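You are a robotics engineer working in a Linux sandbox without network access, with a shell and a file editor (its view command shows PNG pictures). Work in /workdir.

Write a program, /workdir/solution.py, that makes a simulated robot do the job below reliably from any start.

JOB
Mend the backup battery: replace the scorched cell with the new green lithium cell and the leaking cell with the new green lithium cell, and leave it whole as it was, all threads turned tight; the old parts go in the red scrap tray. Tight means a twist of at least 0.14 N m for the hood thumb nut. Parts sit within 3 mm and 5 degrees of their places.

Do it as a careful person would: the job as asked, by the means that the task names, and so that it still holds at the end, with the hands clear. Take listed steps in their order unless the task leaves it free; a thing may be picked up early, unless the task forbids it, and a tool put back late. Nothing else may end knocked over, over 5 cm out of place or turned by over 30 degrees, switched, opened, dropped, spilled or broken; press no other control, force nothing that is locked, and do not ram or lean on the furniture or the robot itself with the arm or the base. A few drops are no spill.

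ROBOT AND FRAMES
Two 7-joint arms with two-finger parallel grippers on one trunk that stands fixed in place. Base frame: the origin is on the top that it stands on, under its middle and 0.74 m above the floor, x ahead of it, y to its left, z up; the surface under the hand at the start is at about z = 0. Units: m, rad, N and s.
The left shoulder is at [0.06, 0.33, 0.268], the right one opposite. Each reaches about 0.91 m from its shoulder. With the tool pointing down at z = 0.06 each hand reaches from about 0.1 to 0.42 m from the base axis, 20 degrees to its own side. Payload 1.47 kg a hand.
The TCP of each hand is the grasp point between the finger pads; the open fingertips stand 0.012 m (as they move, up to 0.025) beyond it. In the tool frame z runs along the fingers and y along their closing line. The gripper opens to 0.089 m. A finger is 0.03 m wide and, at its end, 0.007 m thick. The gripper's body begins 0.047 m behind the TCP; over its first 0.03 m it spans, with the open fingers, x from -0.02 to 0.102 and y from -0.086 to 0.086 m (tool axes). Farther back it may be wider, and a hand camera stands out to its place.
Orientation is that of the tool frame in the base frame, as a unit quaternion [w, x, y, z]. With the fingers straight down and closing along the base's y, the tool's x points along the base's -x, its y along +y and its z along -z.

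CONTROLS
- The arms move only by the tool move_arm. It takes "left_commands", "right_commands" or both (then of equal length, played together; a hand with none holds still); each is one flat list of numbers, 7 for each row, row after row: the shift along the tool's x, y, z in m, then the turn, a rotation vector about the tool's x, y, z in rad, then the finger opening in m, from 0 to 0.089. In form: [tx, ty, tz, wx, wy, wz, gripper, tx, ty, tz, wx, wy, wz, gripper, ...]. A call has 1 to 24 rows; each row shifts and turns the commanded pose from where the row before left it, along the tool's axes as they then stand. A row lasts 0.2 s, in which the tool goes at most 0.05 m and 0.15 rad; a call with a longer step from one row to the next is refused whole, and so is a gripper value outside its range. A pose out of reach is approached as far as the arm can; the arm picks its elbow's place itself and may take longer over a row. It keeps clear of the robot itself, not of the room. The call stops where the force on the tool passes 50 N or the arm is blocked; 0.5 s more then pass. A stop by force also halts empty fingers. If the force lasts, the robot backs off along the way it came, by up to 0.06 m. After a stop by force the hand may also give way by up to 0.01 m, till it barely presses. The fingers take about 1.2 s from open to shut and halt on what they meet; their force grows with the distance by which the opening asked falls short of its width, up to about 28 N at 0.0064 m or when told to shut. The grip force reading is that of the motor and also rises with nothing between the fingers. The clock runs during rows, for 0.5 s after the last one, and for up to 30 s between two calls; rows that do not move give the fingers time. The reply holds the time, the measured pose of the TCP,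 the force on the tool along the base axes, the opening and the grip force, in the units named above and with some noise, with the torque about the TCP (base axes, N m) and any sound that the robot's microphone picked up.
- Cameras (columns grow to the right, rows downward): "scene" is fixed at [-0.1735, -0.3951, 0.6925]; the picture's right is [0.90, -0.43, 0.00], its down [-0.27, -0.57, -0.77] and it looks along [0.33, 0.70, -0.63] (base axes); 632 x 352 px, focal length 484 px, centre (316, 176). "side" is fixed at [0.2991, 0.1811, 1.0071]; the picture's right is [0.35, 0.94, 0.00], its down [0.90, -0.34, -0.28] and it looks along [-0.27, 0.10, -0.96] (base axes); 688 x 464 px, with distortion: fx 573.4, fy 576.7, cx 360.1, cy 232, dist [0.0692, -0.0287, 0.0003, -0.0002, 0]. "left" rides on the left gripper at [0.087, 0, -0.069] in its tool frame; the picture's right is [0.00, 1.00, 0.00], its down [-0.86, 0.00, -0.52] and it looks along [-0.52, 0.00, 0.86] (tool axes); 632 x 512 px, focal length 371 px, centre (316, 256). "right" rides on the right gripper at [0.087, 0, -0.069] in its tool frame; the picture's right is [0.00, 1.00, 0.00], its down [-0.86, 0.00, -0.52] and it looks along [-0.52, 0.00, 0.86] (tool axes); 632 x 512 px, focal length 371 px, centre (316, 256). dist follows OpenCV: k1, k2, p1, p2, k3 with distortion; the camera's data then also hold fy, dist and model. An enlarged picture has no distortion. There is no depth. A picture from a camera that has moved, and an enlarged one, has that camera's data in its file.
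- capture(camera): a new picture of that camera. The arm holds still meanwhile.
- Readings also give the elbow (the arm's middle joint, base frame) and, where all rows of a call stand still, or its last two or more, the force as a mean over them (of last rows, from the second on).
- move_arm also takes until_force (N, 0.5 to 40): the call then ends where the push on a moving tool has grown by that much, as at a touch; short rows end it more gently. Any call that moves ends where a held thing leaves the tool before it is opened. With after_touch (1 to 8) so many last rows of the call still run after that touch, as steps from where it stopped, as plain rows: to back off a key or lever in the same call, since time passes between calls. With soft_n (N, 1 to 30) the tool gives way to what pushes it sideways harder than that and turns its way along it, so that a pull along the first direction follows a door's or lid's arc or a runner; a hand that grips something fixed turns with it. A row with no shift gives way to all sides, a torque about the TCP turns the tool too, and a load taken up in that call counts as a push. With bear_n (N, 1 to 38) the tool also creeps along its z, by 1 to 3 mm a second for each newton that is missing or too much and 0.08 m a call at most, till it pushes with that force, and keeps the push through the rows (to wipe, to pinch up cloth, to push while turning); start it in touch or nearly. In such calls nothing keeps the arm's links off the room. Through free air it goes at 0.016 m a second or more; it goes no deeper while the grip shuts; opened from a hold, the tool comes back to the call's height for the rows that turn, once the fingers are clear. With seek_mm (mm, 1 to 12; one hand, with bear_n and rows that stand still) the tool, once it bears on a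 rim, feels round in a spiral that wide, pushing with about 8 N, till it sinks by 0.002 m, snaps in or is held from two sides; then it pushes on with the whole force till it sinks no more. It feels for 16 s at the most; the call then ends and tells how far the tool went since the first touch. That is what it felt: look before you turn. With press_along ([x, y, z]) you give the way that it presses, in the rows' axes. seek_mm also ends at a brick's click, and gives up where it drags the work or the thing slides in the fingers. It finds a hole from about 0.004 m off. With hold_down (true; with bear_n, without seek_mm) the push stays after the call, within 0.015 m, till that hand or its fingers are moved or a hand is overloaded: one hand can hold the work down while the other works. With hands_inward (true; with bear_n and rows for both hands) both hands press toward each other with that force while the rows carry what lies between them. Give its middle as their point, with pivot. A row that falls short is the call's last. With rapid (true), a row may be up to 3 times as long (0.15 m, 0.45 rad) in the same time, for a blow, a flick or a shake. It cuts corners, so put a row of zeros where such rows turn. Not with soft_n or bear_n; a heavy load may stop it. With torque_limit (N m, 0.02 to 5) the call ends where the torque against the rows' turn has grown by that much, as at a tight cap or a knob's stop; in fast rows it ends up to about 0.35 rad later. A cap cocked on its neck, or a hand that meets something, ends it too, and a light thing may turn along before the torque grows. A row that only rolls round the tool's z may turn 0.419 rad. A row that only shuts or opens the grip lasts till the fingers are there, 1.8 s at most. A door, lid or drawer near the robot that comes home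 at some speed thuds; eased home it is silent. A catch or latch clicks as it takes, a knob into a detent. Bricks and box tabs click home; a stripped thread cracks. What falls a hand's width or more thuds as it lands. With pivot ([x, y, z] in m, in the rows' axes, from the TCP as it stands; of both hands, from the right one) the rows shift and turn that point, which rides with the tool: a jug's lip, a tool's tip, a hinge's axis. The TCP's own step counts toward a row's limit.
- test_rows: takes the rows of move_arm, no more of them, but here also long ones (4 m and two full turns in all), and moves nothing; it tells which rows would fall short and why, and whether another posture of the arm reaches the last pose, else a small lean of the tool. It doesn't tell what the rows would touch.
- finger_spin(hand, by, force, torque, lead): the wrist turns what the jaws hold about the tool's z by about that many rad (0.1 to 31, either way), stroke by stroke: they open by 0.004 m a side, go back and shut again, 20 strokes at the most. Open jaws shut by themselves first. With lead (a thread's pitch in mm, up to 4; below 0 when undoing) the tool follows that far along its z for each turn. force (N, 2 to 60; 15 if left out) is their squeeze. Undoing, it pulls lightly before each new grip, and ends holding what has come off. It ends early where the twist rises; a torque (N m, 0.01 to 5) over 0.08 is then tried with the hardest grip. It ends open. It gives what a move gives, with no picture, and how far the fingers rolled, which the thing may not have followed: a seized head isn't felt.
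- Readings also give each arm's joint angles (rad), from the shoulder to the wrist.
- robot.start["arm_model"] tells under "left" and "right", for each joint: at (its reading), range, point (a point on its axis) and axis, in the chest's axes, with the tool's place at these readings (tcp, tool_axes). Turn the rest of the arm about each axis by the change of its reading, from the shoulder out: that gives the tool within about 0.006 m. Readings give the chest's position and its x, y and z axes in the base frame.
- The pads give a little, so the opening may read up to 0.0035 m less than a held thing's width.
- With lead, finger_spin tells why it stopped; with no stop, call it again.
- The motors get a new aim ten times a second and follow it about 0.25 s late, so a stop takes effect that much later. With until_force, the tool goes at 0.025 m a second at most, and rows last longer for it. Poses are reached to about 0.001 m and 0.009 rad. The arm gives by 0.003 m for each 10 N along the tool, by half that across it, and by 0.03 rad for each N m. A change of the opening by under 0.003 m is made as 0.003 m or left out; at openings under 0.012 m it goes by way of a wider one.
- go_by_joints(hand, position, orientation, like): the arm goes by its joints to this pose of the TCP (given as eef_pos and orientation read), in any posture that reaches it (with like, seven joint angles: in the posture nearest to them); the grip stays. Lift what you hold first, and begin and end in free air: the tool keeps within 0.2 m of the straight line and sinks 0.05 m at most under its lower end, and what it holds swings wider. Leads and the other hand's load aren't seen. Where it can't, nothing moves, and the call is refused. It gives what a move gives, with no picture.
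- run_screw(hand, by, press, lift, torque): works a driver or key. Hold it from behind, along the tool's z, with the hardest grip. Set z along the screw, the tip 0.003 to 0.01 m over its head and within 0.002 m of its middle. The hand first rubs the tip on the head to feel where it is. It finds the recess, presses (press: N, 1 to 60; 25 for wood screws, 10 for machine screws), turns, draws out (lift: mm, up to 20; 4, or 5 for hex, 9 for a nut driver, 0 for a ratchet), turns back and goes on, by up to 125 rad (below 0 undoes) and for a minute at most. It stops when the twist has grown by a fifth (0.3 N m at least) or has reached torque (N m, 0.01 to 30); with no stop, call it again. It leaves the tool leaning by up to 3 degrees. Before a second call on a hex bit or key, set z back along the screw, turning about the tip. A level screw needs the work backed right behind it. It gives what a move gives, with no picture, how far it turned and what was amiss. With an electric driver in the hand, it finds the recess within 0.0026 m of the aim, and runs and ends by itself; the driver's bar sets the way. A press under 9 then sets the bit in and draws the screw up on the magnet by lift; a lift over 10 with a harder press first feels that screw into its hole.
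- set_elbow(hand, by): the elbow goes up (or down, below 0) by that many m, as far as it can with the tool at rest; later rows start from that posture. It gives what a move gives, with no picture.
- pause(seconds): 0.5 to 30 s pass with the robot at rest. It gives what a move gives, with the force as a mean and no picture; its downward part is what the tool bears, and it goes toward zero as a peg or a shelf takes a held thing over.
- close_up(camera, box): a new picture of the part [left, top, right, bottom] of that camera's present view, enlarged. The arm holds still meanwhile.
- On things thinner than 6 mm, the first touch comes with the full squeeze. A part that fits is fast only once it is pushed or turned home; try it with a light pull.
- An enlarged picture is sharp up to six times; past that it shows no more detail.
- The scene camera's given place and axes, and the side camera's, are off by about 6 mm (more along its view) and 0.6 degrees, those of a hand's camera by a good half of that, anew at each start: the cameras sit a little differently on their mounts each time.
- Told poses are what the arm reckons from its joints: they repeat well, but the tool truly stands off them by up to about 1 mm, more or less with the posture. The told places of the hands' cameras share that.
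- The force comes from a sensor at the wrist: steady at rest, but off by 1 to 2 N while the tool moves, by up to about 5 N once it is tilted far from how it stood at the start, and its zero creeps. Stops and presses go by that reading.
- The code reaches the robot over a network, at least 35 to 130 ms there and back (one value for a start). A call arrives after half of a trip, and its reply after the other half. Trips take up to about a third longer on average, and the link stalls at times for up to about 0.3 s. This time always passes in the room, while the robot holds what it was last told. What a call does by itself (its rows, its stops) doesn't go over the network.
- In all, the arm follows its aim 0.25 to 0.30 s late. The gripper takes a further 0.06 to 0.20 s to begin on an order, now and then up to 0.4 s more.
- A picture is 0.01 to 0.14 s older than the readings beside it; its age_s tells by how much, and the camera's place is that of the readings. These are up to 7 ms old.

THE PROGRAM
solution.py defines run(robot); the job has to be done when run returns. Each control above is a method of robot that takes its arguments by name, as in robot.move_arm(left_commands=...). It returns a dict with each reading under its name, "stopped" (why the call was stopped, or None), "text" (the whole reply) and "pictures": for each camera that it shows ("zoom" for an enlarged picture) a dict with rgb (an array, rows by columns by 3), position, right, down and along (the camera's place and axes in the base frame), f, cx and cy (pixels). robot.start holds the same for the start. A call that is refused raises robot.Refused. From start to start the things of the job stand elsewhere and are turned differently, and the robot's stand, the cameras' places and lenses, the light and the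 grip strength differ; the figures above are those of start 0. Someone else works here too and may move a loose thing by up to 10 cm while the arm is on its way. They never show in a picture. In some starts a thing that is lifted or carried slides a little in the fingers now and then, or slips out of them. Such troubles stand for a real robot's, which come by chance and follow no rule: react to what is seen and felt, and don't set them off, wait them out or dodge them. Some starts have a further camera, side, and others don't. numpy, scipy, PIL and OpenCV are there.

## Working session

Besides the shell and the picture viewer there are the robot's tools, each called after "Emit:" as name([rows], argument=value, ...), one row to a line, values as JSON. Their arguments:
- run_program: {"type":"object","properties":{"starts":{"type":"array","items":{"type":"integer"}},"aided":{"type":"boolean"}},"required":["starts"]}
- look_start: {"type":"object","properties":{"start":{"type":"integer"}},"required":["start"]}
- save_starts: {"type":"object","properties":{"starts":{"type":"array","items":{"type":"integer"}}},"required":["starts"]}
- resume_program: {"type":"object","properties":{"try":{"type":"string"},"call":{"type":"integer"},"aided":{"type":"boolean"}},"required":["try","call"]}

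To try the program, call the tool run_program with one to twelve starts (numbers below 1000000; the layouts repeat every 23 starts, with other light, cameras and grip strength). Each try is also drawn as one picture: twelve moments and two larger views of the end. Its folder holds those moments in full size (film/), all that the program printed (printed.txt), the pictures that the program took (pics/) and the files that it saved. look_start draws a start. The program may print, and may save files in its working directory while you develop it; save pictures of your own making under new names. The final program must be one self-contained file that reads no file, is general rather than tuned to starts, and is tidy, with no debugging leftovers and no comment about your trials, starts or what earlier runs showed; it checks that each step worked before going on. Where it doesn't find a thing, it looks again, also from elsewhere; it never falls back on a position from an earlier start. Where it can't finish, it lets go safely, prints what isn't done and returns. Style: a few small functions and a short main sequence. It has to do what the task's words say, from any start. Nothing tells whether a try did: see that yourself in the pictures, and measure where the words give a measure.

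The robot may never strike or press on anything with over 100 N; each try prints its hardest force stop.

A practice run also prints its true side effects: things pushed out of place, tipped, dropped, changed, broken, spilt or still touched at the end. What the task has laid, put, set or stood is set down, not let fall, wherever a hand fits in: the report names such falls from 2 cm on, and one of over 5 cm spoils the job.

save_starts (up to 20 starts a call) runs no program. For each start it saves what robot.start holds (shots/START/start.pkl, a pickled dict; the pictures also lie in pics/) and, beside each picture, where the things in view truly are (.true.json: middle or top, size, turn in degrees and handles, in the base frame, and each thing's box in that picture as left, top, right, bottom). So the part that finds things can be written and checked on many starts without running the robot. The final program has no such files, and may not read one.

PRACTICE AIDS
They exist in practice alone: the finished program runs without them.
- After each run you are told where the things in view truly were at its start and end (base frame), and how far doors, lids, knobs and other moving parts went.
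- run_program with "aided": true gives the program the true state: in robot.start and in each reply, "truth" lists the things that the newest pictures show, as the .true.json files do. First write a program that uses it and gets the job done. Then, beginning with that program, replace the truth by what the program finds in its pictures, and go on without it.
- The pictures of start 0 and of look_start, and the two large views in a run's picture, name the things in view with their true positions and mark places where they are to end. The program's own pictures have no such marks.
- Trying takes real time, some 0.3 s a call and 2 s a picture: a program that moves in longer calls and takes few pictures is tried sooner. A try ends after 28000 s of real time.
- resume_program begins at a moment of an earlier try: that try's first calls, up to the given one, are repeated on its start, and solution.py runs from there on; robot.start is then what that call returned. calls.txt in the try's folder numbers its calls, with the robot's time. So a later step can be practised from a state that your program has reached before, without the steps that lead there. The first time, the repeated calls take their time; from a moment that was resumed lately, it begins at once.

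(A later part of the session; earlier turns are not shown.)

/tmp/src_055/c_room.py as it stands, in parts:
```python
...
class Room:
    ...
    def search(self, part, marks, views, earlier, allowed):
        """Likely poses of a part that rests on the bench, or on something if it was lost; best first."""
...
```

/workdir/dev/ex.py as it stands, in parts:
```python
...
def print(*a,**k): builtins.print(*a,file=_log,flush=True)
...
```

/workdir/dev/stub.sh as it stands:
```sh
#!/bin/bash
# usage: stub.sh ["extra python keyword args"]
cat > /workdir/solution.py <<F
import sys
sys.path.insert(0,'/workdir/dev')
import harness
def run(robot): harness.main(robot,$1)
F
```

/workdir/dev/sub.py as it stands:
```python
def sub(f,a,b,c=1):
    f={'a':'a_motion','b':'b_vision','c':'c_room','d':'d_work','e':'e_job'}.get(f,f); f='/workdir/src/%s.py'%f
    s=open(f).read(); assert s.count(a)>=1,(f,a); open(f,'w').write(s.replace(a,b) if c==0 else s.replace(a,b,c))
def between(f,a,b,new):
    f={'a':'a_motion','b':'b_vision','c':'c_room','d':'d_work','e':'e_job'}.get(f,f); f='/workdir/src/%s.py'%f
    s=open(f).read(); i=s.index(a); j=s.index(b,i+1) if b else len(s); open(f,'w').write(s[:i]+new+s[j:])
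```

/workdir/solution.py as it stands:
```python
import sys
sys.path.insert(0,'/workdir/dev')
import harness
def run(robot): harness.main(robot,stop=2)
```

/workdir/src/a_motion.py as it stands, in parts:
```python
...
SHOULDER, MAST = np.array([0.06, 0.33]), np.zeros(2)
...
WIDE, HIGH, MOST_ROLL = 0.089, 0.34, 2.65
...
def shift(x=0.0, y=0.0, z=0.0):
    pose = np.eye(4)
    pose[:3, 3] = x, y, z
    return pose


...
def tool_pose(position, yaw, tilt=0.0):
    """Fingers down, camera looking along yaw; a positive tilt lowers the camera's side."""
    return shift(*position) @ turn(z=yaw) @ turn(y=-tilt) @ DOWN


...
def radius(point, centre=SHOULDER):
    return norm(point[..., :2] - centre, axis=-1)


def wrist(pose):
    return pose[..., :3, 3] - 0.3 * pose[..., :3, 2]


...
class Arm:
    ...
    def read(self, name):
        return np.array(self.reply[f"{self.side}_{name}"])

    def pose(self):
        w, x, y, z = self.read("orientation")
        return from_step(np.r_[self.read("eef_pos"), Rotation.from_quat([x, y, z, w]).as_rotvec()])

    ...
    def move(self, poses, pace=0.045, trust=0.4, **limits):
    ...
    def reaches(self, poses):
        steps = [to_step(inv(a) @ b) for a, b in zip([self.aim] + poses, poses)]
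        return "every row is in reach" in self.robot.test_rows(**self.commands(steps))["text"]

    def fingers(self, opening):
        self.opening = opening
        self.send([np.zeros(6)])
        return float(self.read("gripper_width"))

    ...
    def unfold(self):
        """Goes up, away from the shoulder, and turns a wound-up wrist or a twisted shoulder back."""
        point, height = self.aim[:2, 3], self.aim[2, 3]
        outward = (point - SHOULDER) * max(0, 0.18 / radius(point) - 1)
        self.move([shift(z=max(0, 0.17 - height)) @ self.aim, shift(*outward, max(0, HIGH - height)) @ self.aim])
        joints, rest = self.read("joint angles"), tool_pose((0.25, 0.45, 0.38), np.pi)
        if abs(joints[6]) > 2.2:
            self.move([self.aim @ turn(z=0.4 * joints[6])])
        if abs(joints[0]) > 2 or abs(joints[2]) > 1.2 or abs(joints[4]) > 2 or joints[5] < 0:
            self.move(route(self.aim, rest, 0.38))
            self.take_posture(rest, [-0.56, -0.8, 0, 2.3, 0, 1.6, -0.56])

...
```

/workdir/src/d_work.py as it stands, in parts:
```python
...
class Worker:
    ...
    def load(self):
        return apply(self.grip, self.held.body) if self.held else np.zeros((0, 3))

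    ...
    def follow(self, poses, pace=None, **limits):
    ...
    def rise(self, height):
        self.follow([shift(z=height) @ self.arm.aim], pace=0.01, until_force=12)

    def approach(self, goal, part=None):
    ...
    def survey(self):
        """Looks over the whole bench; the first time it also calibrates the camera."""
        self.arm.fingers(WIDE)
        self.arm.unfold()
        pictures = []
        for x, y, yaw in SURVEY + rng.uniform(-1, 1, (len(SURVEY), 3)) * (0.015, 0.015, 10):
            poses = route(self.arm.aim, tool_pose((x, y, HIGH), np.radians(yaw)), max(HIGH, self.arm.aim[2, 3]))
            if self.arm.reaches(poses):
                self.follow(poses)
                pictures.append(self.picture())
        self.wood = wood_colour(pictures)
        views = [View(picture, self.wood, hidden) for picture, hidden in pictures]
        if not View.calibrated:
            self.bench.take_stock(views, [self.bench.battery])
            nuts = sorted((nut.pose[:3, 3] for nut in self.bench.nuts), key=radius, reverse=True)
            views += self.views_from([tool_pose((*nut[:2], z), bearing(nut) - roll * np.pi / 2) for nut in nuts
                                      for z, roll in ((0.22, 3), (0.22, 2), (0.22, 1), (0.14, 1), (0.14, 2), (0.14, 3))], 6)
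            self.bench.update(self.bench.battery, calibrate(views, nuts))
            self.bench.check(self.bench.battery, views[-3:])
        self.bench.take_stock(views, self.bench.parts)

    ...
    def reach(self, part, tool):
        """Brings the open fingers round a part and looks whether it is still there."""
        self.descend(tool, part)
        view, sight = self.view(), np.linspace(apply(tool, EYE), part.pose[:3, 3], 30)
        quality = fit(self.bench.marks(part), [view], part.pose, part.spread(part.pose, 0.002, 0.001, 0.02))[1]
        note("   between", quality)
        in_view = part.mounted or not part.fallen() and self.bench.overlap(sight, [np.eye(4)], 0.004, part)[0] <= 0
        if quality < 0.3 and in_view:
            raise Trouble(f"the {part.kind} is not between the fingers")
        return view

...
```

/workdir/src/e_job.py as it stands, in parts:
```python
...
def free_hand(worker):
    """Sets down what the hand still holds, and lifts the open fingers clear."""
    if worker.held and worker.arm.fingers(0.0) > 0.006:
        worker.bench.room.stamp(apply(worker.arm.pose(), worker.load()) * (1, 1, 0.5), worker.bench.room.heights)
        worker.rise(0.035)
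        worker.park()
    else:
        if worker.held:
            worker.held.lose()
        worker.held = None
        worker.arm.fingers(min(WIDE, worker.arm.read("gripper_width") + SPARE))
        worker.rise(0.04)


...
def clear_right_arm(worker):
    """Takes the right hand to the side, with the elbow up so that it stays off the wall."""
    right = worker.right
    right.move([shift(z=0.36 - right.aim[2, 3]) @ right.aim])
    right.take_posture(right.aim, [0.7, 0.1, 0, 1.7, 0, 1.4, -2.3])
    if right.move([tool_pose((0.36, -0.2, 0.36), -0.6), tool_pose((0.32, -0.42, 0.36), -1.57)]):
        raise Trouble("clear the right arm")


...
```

```bash
cd /workdir && python3 - <<'E'
import glob,re,collections,numpy as np
low=[];allq=[]
for f in sorted(glob.glob('runs/0[3-6]*/log.txt')):
    L=open(f).read().split('\n'); step=''
    for i,l in enumerate(L):
        if l.startswith('====='): step=l[6:].split('@')[0]
        if l.startswith('   between'):
            q=float(l.split()[1]); allq.append(q)
            if q<0.42:
                nxt=next((x for x in L[i+1:i+4] if 'TROUBLE' in x or ' move ' in x),'')
                w=re.search(r' w ([0-9.]+)',nxt); prev=next(x for x in L[i::-1] if ' move ' in x); z=re.search(r'p \[([^\]]*)\]',prev).group(1)
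                low.append((q,f.split('/')[1],step,z,'TROUBLE' if 'TROUBLE' in nxt else w and w.group(1)))
print(len(allq),np.percentile(allq,[1,2,5,10,50]))
for r in sorted(low): print(*r)
E
```

```text
1030 [0.29977 0.35616 0.4059  0.4577  0.681  ]
0.06 036_start100 mount nut 0  0.284, 0.1963, 0.0279 TROUBLE
0.062 044_start132 stand up spares 0  0.2068, 0.2329, 0.0297 TROUBLE
0.079 060_start15 stand up spares 0  0.2526, 0.404, 0.0315 TROUBLE
0.15 034_start26 take off nut 2  0.2464, 0.348, 0.0273 TROUBLE
0.157 039_start110 stand up spares 1  0.401, 0.5014, 0.0289 TROUBLE
0.159 034_start26 take off nut 6  0.2454, 0.3473, 0.0265 TROUBLE
0.16 034_start26 take off nut 7  0.2458, 0.3477, 0.0266 TROUBLE
0.185 057_start407 place new cell 0  0.296, 0.3518, 0.0687 TROUBLE
0.207 035_start111 mount board 0  0.3046, 0.015, 0.032 TROUBLE
0.289 060_start436 stand up spares 2  0.1564, 0.2629, 0.0312 TROUBLE
0.296 060_start436 stand up spares 0  0.1578, 0.2633, 0.0309 TROUBLE
0.309 044_start137 stand up spares 0  0.1573, 0.2621, 0.0308 0.0177
0.312 060_start413 stand up spares 0  0.1575, 0.2618, 0.0313 0.0175
0.313 058_start413 stand up spares 0  0.1576, 0.262, 0.0324 0.0175
0.326 060_start482 stand up spares 0  0.1564, 0.2629, 0.0313 0.0176
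0.335 036_start108 take off nut 5  0.1318, 0.1055, 0.0312 0.0129
0.338 036_start108 take off nut 2  0.1301, 0.1056, 0.0306 0.0129
0.338 036_start108 take off nut 6  0.1319, 0.1063, 0.0306 0.0132
0.34 060_start459 stand up spares 0  0.1557, 0.262, 0.0314 0.0177
0.345 036_start108 take off nut 7  0.1319, 0.1097, 0.0267 0.0129
0.355 036_start108 take off nut 4  0.1304, 0.1088, 0.0277 0.0129
0.357 036_start108 take off nut 3  0.1306, 0.1056, 0.0308 0.0129
0.361 060_start15 stand up spares 1  0.1462, 0.2509, 0.0314 0.0175
0.362 050_start145 scrap old cell 0  0.3099, 0.2635, 0.0789 0.0183
0.365 036_start108 take off nut 1  0.1297, 0.1069, 0.0279 0.0129
0.365 054_start312 scrap old cell 0  0.2989, 0.1452, 0.0784 0.0183
0.368 035_start111 mount board 1  0.2949, 0.0009, 0.0295 0.008
0.369 058_start411 scrap old cell 0  0.1982, 0.0699, 0.0787 0.0184
0.373 044_start120 scrap old cell 0  0.1498, 0.023, 0.08 0.0185
0.38 057_start402 scrap old cell 0  0.2635, 0.1134, 0.0776 0.0183
0.385 054_start314 scrap old cell 0  0.2949, 0.048, 0.0779 0.0184
0.388 035_start106 scrap old cell 0  0.2667, 0.1186, 0.0777 0.0184
0.388 058_start409 scrap old cell 0  0.2429, 0.1156, 0.0776 0.0184
0.389 057_start403 scrap old cell 0  0.2843, 0.2345, 0.0784 0.0185
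0.391 054_start314 stand up spares 0  0.1775, 0.2567, 0.0317 0.0177
0.392 057_start401 put back 0  0.1724, 0.1594, 0.0993 0.0519
0.393 036_start105 scrap old cell 0  0.2966, 0.147, 0.0781 0.0184
0.393 057_start407 stand up spares 0  0.0993, 0.4521, 0.0312 0.0176
0.394 050_start139 scrap old cell 0  0.2975, 0.0371, 0.0783 0.0184
0.395 035_start103 scrap old cell 0  0.2609, 0.1293, 0.0775 0.0185
0.398 030_start17 scrap old cell 0  0.2872, 0.1161, 0.0772 0.0185
0.399 050_start147 scrap old cell 0  0.1535, 0.068, 0.0797 0.0184
0.399 054_start305 scrap old cell 0  0.2576, 0.2026, 0.078 0.0185
0.401 044_start130 scrap old cell 0  0.2937, 0.0471, 0.078 0.0185
0.401 057_start400 battery 0  0.0812, 0.149, 0.0981 0.0522
0.403 030_start16 scrap old cell 0  0.3019, 0.116, 0.0778 0.0185
0.403 054_start330 scrap old cell 0  0.2939, 0.3755, 0.078 0.0184
0.403 057_start401 take off nut 0  0.1303, 0.18, 0.0987 0.0519
0.403 057_start402 battery 0  0.1911, 0.165, 0.0991 0.0519
0.404 030_start7 scrap old cell 0  0.3095, 0.2614, 0.0788 0.0185
0.405 057_start401 battery 0  0.2766, 0.1983, 0.0993 0.0519
0.405 058_start408 take off nut 0  0.2918, 0.1332, 0.1224 0.0315
0.407 035_start106 put back 0  0.2415, 0.1506, 0.0992 0.052
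0.407 050_start138 scrap old cell 0  0.2568, 0.1285, 0.0781 0.0184
0.407 057_start404 battery 0  0.2711, 0.1805, 0.0998 0.052
0.408 054_start336 put back 0  0.2396, 0.1655, 0.0984 0.0521
0.412 054_start336 scrap old cell 0  0.2621, 0.123, 0.0778 0.0184
0.412 058_start404 scrap old cell 0  0.3136, 0.2587, 0.0786 0.0184
0.413 030_start20 take off nut 0  0.1237, 0.1492, 0.1217 0.0316
0.414 057_start406 stand up spares 0  0.1476, 0.2505, 0.0303 0.0175
0.415 058_start411 put back 0  0.164, 0.1016, 0.1001 0.0518
0.417 057_start402 put back 0  0.2244, 0.1362, 0.0994 0.0519
0.418 058_start411 battery 0  0.1432, 0.0789, 0.0991 0.0518
0.419 030_start20 scrap old cell 0  0.1549, 0.033, 0.0792 0.0183
0.419 044_start137 scrap old cell 0  0.2836, 0.0391, 0.0785 0.0183
```

```bash
cd /workdir && PYTHONPATH=dev python3 - <<'E'
from sub import *
sub('a','''def wrist(pose):''','''def outward(pose, distance):
    """The pose moved away from the arm's column."""
    return shift(*(pose[:2, 3] - SHOULDER) * max(0, distance) / radius(pose[:3, 3])) @ pose


def wrist(pose):''')
between('a','''        point, height = self.aim[:2, 3], self.aim[2, 3]''','''        joints, rest = self.read("joint angles"), tool_pose((0.25''','''        for height, room in ((0.17, 0), (HIGH, 0.18)):
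            self.move([outward(shift(z=max(0, height - self.aim[2, 3])) @ self.aim, room - radius(self.aim[:3, 3]))])
''')
sub('d','''        self.follow([shift(z=height) @ self.arm.aim], pace=0.01, until_force=12)
''','''        """Goes straight up, or a little outward if the arm's column is in the way."""
        goal = shift(z=height) @ self.arm.aim
        blocked = radius(goal[:3, 3]) < 0.16 and not self.arm.reaches([goal])
        self.follow([outward(goal, 0.3 * height * blocked)], pace=0.01, until_force=12)
''')
sub('d','''        if quality < 0.3 and in_view:''','''        if quality < (0.28 if part.pose[2, 2] > 0.7 else 0.2) and in_view:''')
sub('d','''        self.arm.fingers(WIDE)
        self.arm.unfold()
''','''        self.arm.unfold()
        self.arm.fingers(WIDE)
''')
sub('e','''        worker.arm.fingers(min(WIDE, worker.arm.read("gripper_width") + SPARE))
''','''        if worker.arm.opening == 0:
            worker.arm.fingers(min(WIDE, worker.arm.read("gripper_width") + SPARE))
''')
sub('e','''with the elbow up so that it stays off the wall.''','''with the elbow set upright first so that it does not swing out.''')
E
sed -n '/def unfold/,/def swing_aside/p' src/a_motion.py
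```

```text
    def unfold(self):
        """Goes up, away from the shoulder, and turns a wound-up wrist or a twisted shoulder back."""
        for height, room in ((0.17, 0), (HIGH, 0.18)):
            self.move([outward(shift(z=max(0, height - self.aim[2, 3])) @ self.aim, room - radius(self.aim[:3, 3]))])
        joints, rest = self.read("joint angles"), tool_pose((0.25, 0.45, 0.38), np.pi)
        if abs(joints[6]) > 2.2:
            self.move([self.aim @ turn(z=0.4 * joints[6])])
        if abs(joints[0]) > 2 or abs(joints[2]) > 1.2 or abs(joints[4]) > 2 or joints[5] < 0:
            self.move(route(self.aim, rest, 0.38))
            self.take_posture(rest, [-0.56, -0.8, 0, 2.3, 0, 1.6, -0.56])

    def swing_aside(self):
```

Emit:
save_starts(starts=[600,601,602,603,604,605,606,607,608,609,610,611,612,613,614,615,616,617,618,619])

```text
shots/600: start.pkl, pics/000_scene.true.json, pics/000_right.true.json, pics/000_left.true.json, pics/000_side.true.json
shots/601: start.pkl, pics/000_scene.true.json, pics/000_right.true.json, pics/000_left.true.json, pics/000_side.true.json
shots/602: start.pkl, pics/000_scene.true.json, pics/000_right.true.json, pics/000_left.true.json, pics/000_side.true.json
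shots/603: start.pkl, pics/000_scene.true.json, pics/000_right.true.json, pics/000_left.true.json, pics/000_side.true.json
shots/604: start.pkl, pics/000_scene.true.json, pics/000_right.true.json, pics/000_left.true.json, pics/000_side.true.json
shots/605: start.pkl, pics/000_scene.true.json, pics/000_right.true.json, pics/000_left.true.json, pics/000_side.true.json
shots/606: start.pkl, pics/000_scene.true.json, pics/000_right.true.json, pics/000_left.true.json, pics/000_side.true.json
shots/607: start.pkl, pics/000_scene.true.json, pics/000_right.true.json, pics/000_left.true.json, pics/000_side.true.json
shots/608: start.pkl, pics/000_scene.true.json, pics/000_right.true.json, pics/000_left.true.json, pics/000_side.true.json
shots/609: start.pkl, pics/000_scene.true.json, pics/000_right.true.json, pics/000_left.true.json, pics/000_side.true.json
shots/610: start.pkl, pics/000_scene.true.json, pics/000_right.true.json, pics/000_left.true.json, pics/000_side.true.json
shots/611: start.pkl, pics/000_scene.true.json, pics/000_right.true.json, pics/000_left.true.json, pics/000_side.true.json
shots/612: start.pkl, pics/000_scene.true.json, pics/000_right.true.json, pics/000_left.true.json, pics/000_side.true.json
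shots/613: start.pkl, pics/000_scene.true.json, pics/000_right.true.json, pics/000_left.true.json, pics/000_side.true.json
shots/614: start.pkl, pics/000_scene.true.json, pics/000_right.true.json, pics/000_left.true.json, pics/000_side.true.json
shots/615: start.pkl, pics/000_scene.true.json, pics/000_right.true.json, pics/000_left.true.json, pics/000_side.true.json
shots/616: start.pkl, pics/000_scene.true.json, pics/000_right.true.json, pics/000_left.true.json, pics/000_side.true.json
shots/617: start.pkl, pics/000_scene.true.json, pics/000_right.true.json, pics/000_left.true.json, pics/000_side.true.json
shots/618: start.pkl, pics/000_scene.true.json, pics/000_right.true.json, pics/000_left.true.json, pics/000_side.true.json
start 619: the simulator could not run this start; take another
```

Emit:
save_starts(starts=[620,621,622,623,624,625,626,627,628,629,630,631,632,633,634,635,636,637,638,639])

```text
shots/620: start.pkl, pics/000_scene.true.json, pics/000_right.true.json, pics/000_left.true.json, pics/000_side.true.json
shots/621: start.pkl, pics/000_scene.true.json, pics/000_right.true.json, pics/000_left.true.json, pics/000_side.true.json
shots/622: start.pkl, pics/000_scene.true.json, pics/000_right.true.json, pics/000_left.true.json, pics/000_side.true.json
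shots/623: start.pkl, pics/000_scene.true.json, pics/000_right.true.json, pics/000_left.true.json, pics/000_side.true.json
shots/624: start.pkl, pics/000_scene.true.json, pics/000_right.true.json, pics/000_left.true.json, pics/000_side.true.json
shots/625: start.pkl, pics/000_scene.true.json, pics/000_right.true.json, pics/000_left.true.json, pics/000_side.true.json
shots/626: start.pkl, pics/000_scene.true.json, pics/000_right.true.json, pics/000_left.true.json, pics/000_side.true.json
shots/627: start.pkl, pics/000_scene.true.json, pics/000_right.true.json, pics/000_left.true.json, pics/000_side.true.json
shots/628: start.pkl, pics/000_scene.true.json, pics/000_right.true.json, pics/000_left.true.json, pics/000_side.true.json
shots/629: start.pkl, pics/000_scene.true.json, pics/000_right.true.json, pics/000_left.true.json, pics/000_side.true.json
shots/630: start.pkl, pics/000_scene.true.json, pics/000_right.true.json, pics/000_left.true.json, pics/000_side.true.json
shots/631: start.pkl, pics/000_scene.true.json, pics/000_right.true.json, pics/000_left.true.json, pics/000_side.true.json
shots/632: start.pkl, pics/000_scene.true.json, pics/000_right.true.json, pics/000_left.true.json, pics/000_side.true.json
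shots/633: start.pkl, pics/000_scene.true.json, pics/000_right.true.json, pics/000_left.true.json, pics/000_side.true.json
shots/634: start.pkl, pics/000_scene.true.json, pics/000_right.true.json, pics/000_left.true.json, pics/000_side.true.json
shots/635: start.pkl, pics/000_scene.true.json, pics/000_right.true.json, pics/000_left.true.json, pics/000_side.true.json
shots/636: start.pkl, pics/000_scene.true.json, pics/000_right.true.json, pics/000_left.true.json, pics/000_side.true.json
shots/637: start.pkl, pics/000_scene.true.json, pics/000_right.true.json, pics/000_left.true.json, pics/000_side.true.json
shots/638: start.pkl, pics/000_scene.true.json, pics/000_right.true.json, pics/000_left.true.json, pics/000_side.true.json
shots/639: start.pkl, pics/000_scene.true.json, pics/000_right.true.json, pics/000_left.true.json, pics/000_side.true.json
```

Emit:
save_starts(starts=[640,641,642,643,644,645,646,647,648,649,650,651,652,653,654,655,656,657,658,659])

```text
shots/640: start.pkl, pics/000_scene.true.json, pics/000_right.true.json, pics/000_left.true.json, pics/000_side.true.json
shots/641: start.pkl, pics/000_scene.true.json, pics/000_right.true.json, pics/000_left.true.json, pics/000_side.true.json
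shots/642: start.pkl, pics/000_scene.true.json, pics/000_right.true.json, pics/000_left.true.json, pics/000_side.true.json
shots/643: start.pkl, pics/000_scene.true.json, pics/000_right.true.json, pics/000_left.true.json, pics/000_side.true.json
shots/644: start.pkl, pics/000_scene.true.json, pics/000_right.true.json, pics/000_left.true.json, pics/000_side.true.json
shots/645: start.pkl, pics/000_scene.true.json, pics/000_right.true.json, pics/000_left.true.json, pics/000_side.true.json
shots/646: start.pkl, pics/000_scene.true.json, pics/000_right.true.json, pics/000_left.true.json, pics/000_side.true.json
shots/647: start.pkl, pics/000_scene.true.json, pics/000_right.true.json, pics/000_left.true.json, pics/000_side.true.json
shots/648: start.pkl, pics/000_scene.true.json, pics/000_right.true.json, pics/000_left.true.json, pics/000_side.true.json
shots/649: start.pkl, pics/000_scene.true.json, pics/000_right.true.json, pics/000_left.true.json, pics/000_side.true.json
shots/650: start.pkl, pics/000_scene.true.json, pics/000_right.true.json, pics/000_left.true.json, pics/000_side.true.json
shots/651: start.pkl, pics/000_scene.true.json, pics/000_right.true.json, pics/000_left.true.json, pics/000_side.true.json
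shots/652: start.pkl, pics/000_scene.true.json, pics/000_right.true.json, pics/000_left.true.json, pics/000_side.true.json
shots/653: start.pkl, pics/000_scene.true.json, pics/000_right.true.json, pics/000_left.true.json, pics/000_side.true.json
shots/654: start.pkl, pics/000_scene.true.json, pics/000_right.true.json, pics/000_left.true.json, pics/000_side.true.json
shots/655: start.pkl, pics/000_scene.true.json, pics/000_right.true.json, pics/000_left.true.json, pics/000_side.true.json
shots/656: start.pkl, pics/000_scene.true.json, pics/000_right.true.json, pics/000_left.true.json, pics/000_side.true.json
shots/657: start.pkl, pics/000_scene.true.json, pics/000_right.true.json, pics/000_left.true.json, pics/000_side.true.json
shots/658: start.pkl, pics/000_scene.true.json, pics/000_right.true.json, pics/000_left.true.json, pics/000_side.true.json
shots/659: start.pkl, pics/000_scene.true.json, pics/000_right.true.json, pics/000_left.true.json, pics/000_side.true.json
```

Emit:
save_starts(starts=[660,661,662,663,664,665,666,667,668,669,670,671,672,673,674,675,676,677,678,679])

```text
shots/660: start.pkl, pics/000_scene.true.json, pics/000_right.true.json, pics/000_left.true.json, pics/000_side.true.json
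shots/661: start.pkl, pics/000_scene.true.json, pics/000_right.true.json, pics/000_left.true.json, pics/000_side.true.json
shots/662: start.pkl, pics/000_scene.true.json, pics/000_right.true.json, pics/000_left.true.json, pics/000_side.true.json
shots/663: start.pkl, pics/000_scene.true.json, pics/000_right.true.json, pics/000_left.true.json, pics/000_side.true.json
shots/664: start.pkl, pics/000_scene.true.json, pics/000_right.true.json, pics/000_left.true.json, pics/000_side.true.json
shots/665: start.pkl, pics/000_scene.true.json, pics/000_right.true.json, pics/000_left.true.json, pics/000_side.true.json
shots/666: start.pkl, pics/000_scene.true.json, pics/000_right.true.json, pics/000_left.true.json, pics/000_side.true.json
shots/667: start.pkl, pics/000_scene.true.json, pics/000_right.true.json, pics/000_left.true.json, pics/000_side.true.json
shots/668: start.pkl, pics/000_scene.true.json, pics/000_right.true.json, pics/000_left.true.json, pics/000_side.true.json
shots/669: start.pkl, pics/000_scene.true.json, pics/000_right.true.json, pics/000_left.true.json, pics/000_side.true.json
shots/670: start.pkl, pics/000_scene.true.json, pics/000_right.true.json, pics/000_left.true.json, pics/000_side.true.json
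shots/671: start.pkl, pics/000_scene.true.json, pics/000_right.true.json, pics/000_left.true.json, pics/000_side.true.json
shots/672: start.pkl, pics/000_scene.true.json, pics/000_right.true.json, pics/000_left.true.json, pics/000_side.true.json
shots/673: start.pkl, pics/000_scene.true.json, pics/000_right.true.json, pics/000_left.true.json, pics/000_side.true.json
shots/674: start.pkl, pics/000_scene.true.json, pics/000_right.true.json, pics/000_left.true.json, pics/000_side.true.json
shots/675: start.pkl, pics/000_scene.true.json, pics/000_right.true.json, pics/000_left.true.json, pics/000_side.true.json
shots/676: start.pkl, pics/000_scene.true.json, pics/000_right.true.json, pics/000_left.true.json, pics/000_side.true.json
shots/677: start.pkl, pics/000_scene.true.json, pics/000_right.true.json, pics/000_left.true.json, pics/000_side.true.json
shots/678: start.pkl, pics/000_scene.true.json, pics/000_right.true.json, pics/000_left.true.json, pics/000_side.true.json
shots/679: start.pkl, pics/000_scene.true.json, pics/000_right.true.json, pics/000_left.true.json, pics/000_side.true.json
```

```bash
cd /workdir && cat > dev/postures.py <<'E'
import pickle,glob,numpy as np
R=[]
for f in glob.glob('shots/*/start.pkl'):
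    s=pickle.load(open(f,'rb')); n=int(f.split('/')[1])
    R.append([n,*s['left_eef_pos'],*s['left_joint angles'],*s['right_eef_pos'],*s['right_joint angles'],abs(s['left_orientation'][2]),abs(s['right_orientation'][2])])
R=np.array(R); names='n lx ly lz l1 l2 l3 l4 l5 l6 l7 rx ry rz r1 r2 r3 r4 r5 r6 r7 lq rq'.split()
print(len(R))
for i,k in enumerate(names[1:],1):
    o=np.argsort(R[:,i]); print(k,' '.join('%.2f(%d)'%(R[j,i],R[j,0]) for j in o[:3]),'| med %.2f |'%np.median(R[:,i]),' '.join('%.2f(%d)'%(R[j,i],R[j,0]) for j in o[-3:]))
E
python3 dev/postures.py; cat runs/060_start414/log.txt | head -5 | cut -c1-200
```

```text
164
lx 0.07(330) 0.07(606) 0.19(612) | med 0.38 | 0.45(336) 0.45(1) 0.46(22)
ly 0.29(645) 0.29(300) 0.32(668) | med 0.48 | 0.71(13) 0.73(606) 0.73(330)
lz 0.26(327) 0.26(0) 0.26(678) | med 0.34 | 0.37(626) 0.37(303) 0.37(648)
l1 -1.72(350) -1.69(631) -1.68(624) | med -0.79 | 1.17(625) 1.48(300) 1.57(344)
l2 -1.13(344) -1.04(625) -1.01(300) | med -0.40 | -0.24(334) -0.22(1) -0.22(22)
l3 -0.80(344) -0.72(300) -0.58(625) | med 0.28 | 0.85(328) 0.85(633) 0.86(336)
l4 1.84(302) 1.92(1) 1.92(657) | med 2.13 | 2.31(669) 2.35(622) 2.52(0)
l5 -0.77(344) -0.61(300) -0.52(625) | med 0.10 | 0.29(659) 0.29(348) 0.31(18)
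l6 1.20(327) 1.21(678) 1.22(601) | med 1.43 | 1.82(300) 1.84(625) 1.95(344)
l7 -2.73(645) -2.58(668) -2.45(625) | med 2.57 | 2.79(634) 2.80(659) 2.83(337)
rx 0.32(601) 0.32(0) 0.38(18) | med 0.39 | 0.53(646) 0.54(22) 0.54(659)
ry -0.04(1) -0.03(15) -0.03(659) | med 0.04 | 0.08(640) 0.09(16) 0.09(317)
rz 0.26(337) 0.26(9) 0.26(19) | med 0.31 | 0.37(0) 0.37(320) 0.37(601)
r1 -0.53(414) 0.11(15) 0.18(659) | med 0.72 | 0.84(18) 0.87(601) 0.90(0)
r2 -0.14(1) -0.05(601) -0.05(0) | med 0.14 | 0.39(22) 0.40(646) 0.44(414)
r3 0.06(317) 0.06(20) 0.06(309) | med 0.11 | 0.47(659) 0.55(15) 1.64(414)
r4 1.39(355) 1.39(320) 1.40(646) | med 1.60 | 1.91(644) 1.92(1) 1.94(324)
r5 -0.44(414) -0.16(22) -0.16(659) | med -0.02 | 0.00(0) 0.01(601) 0.02(1)
r6 1.23(324) 1.23(323) 1.24(19) | med 1.37 | 1.54(316) 1.54(319) 1.56(320)
r7 -2.48(321) -2.48(659) -2.47(15) | med -2.31 | -2.16(601) -2.16(0) -1.98(414)
lq 1.00(602) 1.00(661) 1.00(3) | med 1.00 | 1.00(641) 1.00(668) 1.00(623)
rq 1.00(602) 1.00(661) 1.00(3) | med 1.00 | 1.00(641) 1.00(668) 1.00(623)
#1 1/1 move r 1  p [0.39, 0.0282, 0.3597] F [0.2, -0.2, 0.0] Tz 0.0 w 0.0888 J [-0.5, 0.4, 1.6, 1.6, -0.4, 1.6, -2.0] 
#2 4/2 go_b r 0 {'position': [0.39036000000000004, 0.028319999999999998, 0.35988]} p [0.3911, 0.0283, 0.3602] F [0.0, 0.1, 0.2] Tz 0.0 w 0.0888 J [0.7, 0.0, 0.2, 1.6, -0.0, 1.5, -2.3] 
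#3 7/4 move r 13  p [0.3204, -0.4203, 0.3595] F [-0.2, 0.2, 0.4] Tz 0.0 w 0.0888 J [0.1, -0.7, -0.3, 2.2, -0.2, 1.6, -1.7] 
===== survey 0 @3
#4 8/5 move l 1  p [0.376, 0.543, 0.3526] F [-0.1, 0.2, 0.1] Tz 0.0 w 0.0888 J [-0.9, -0.3, 0.2, 2.0, 0.1, 1.5, 2.5] 
```

```bash
cd /workdir && dev/stub.sh ""; cat dev/brief.sh
```

```text
#!/bin/bash
grep -v -E '^#[0-9]+ ([0-9/]+ (move|set_)|capture)' "$1/log.txt" | cut -c1-${2:-150}
```

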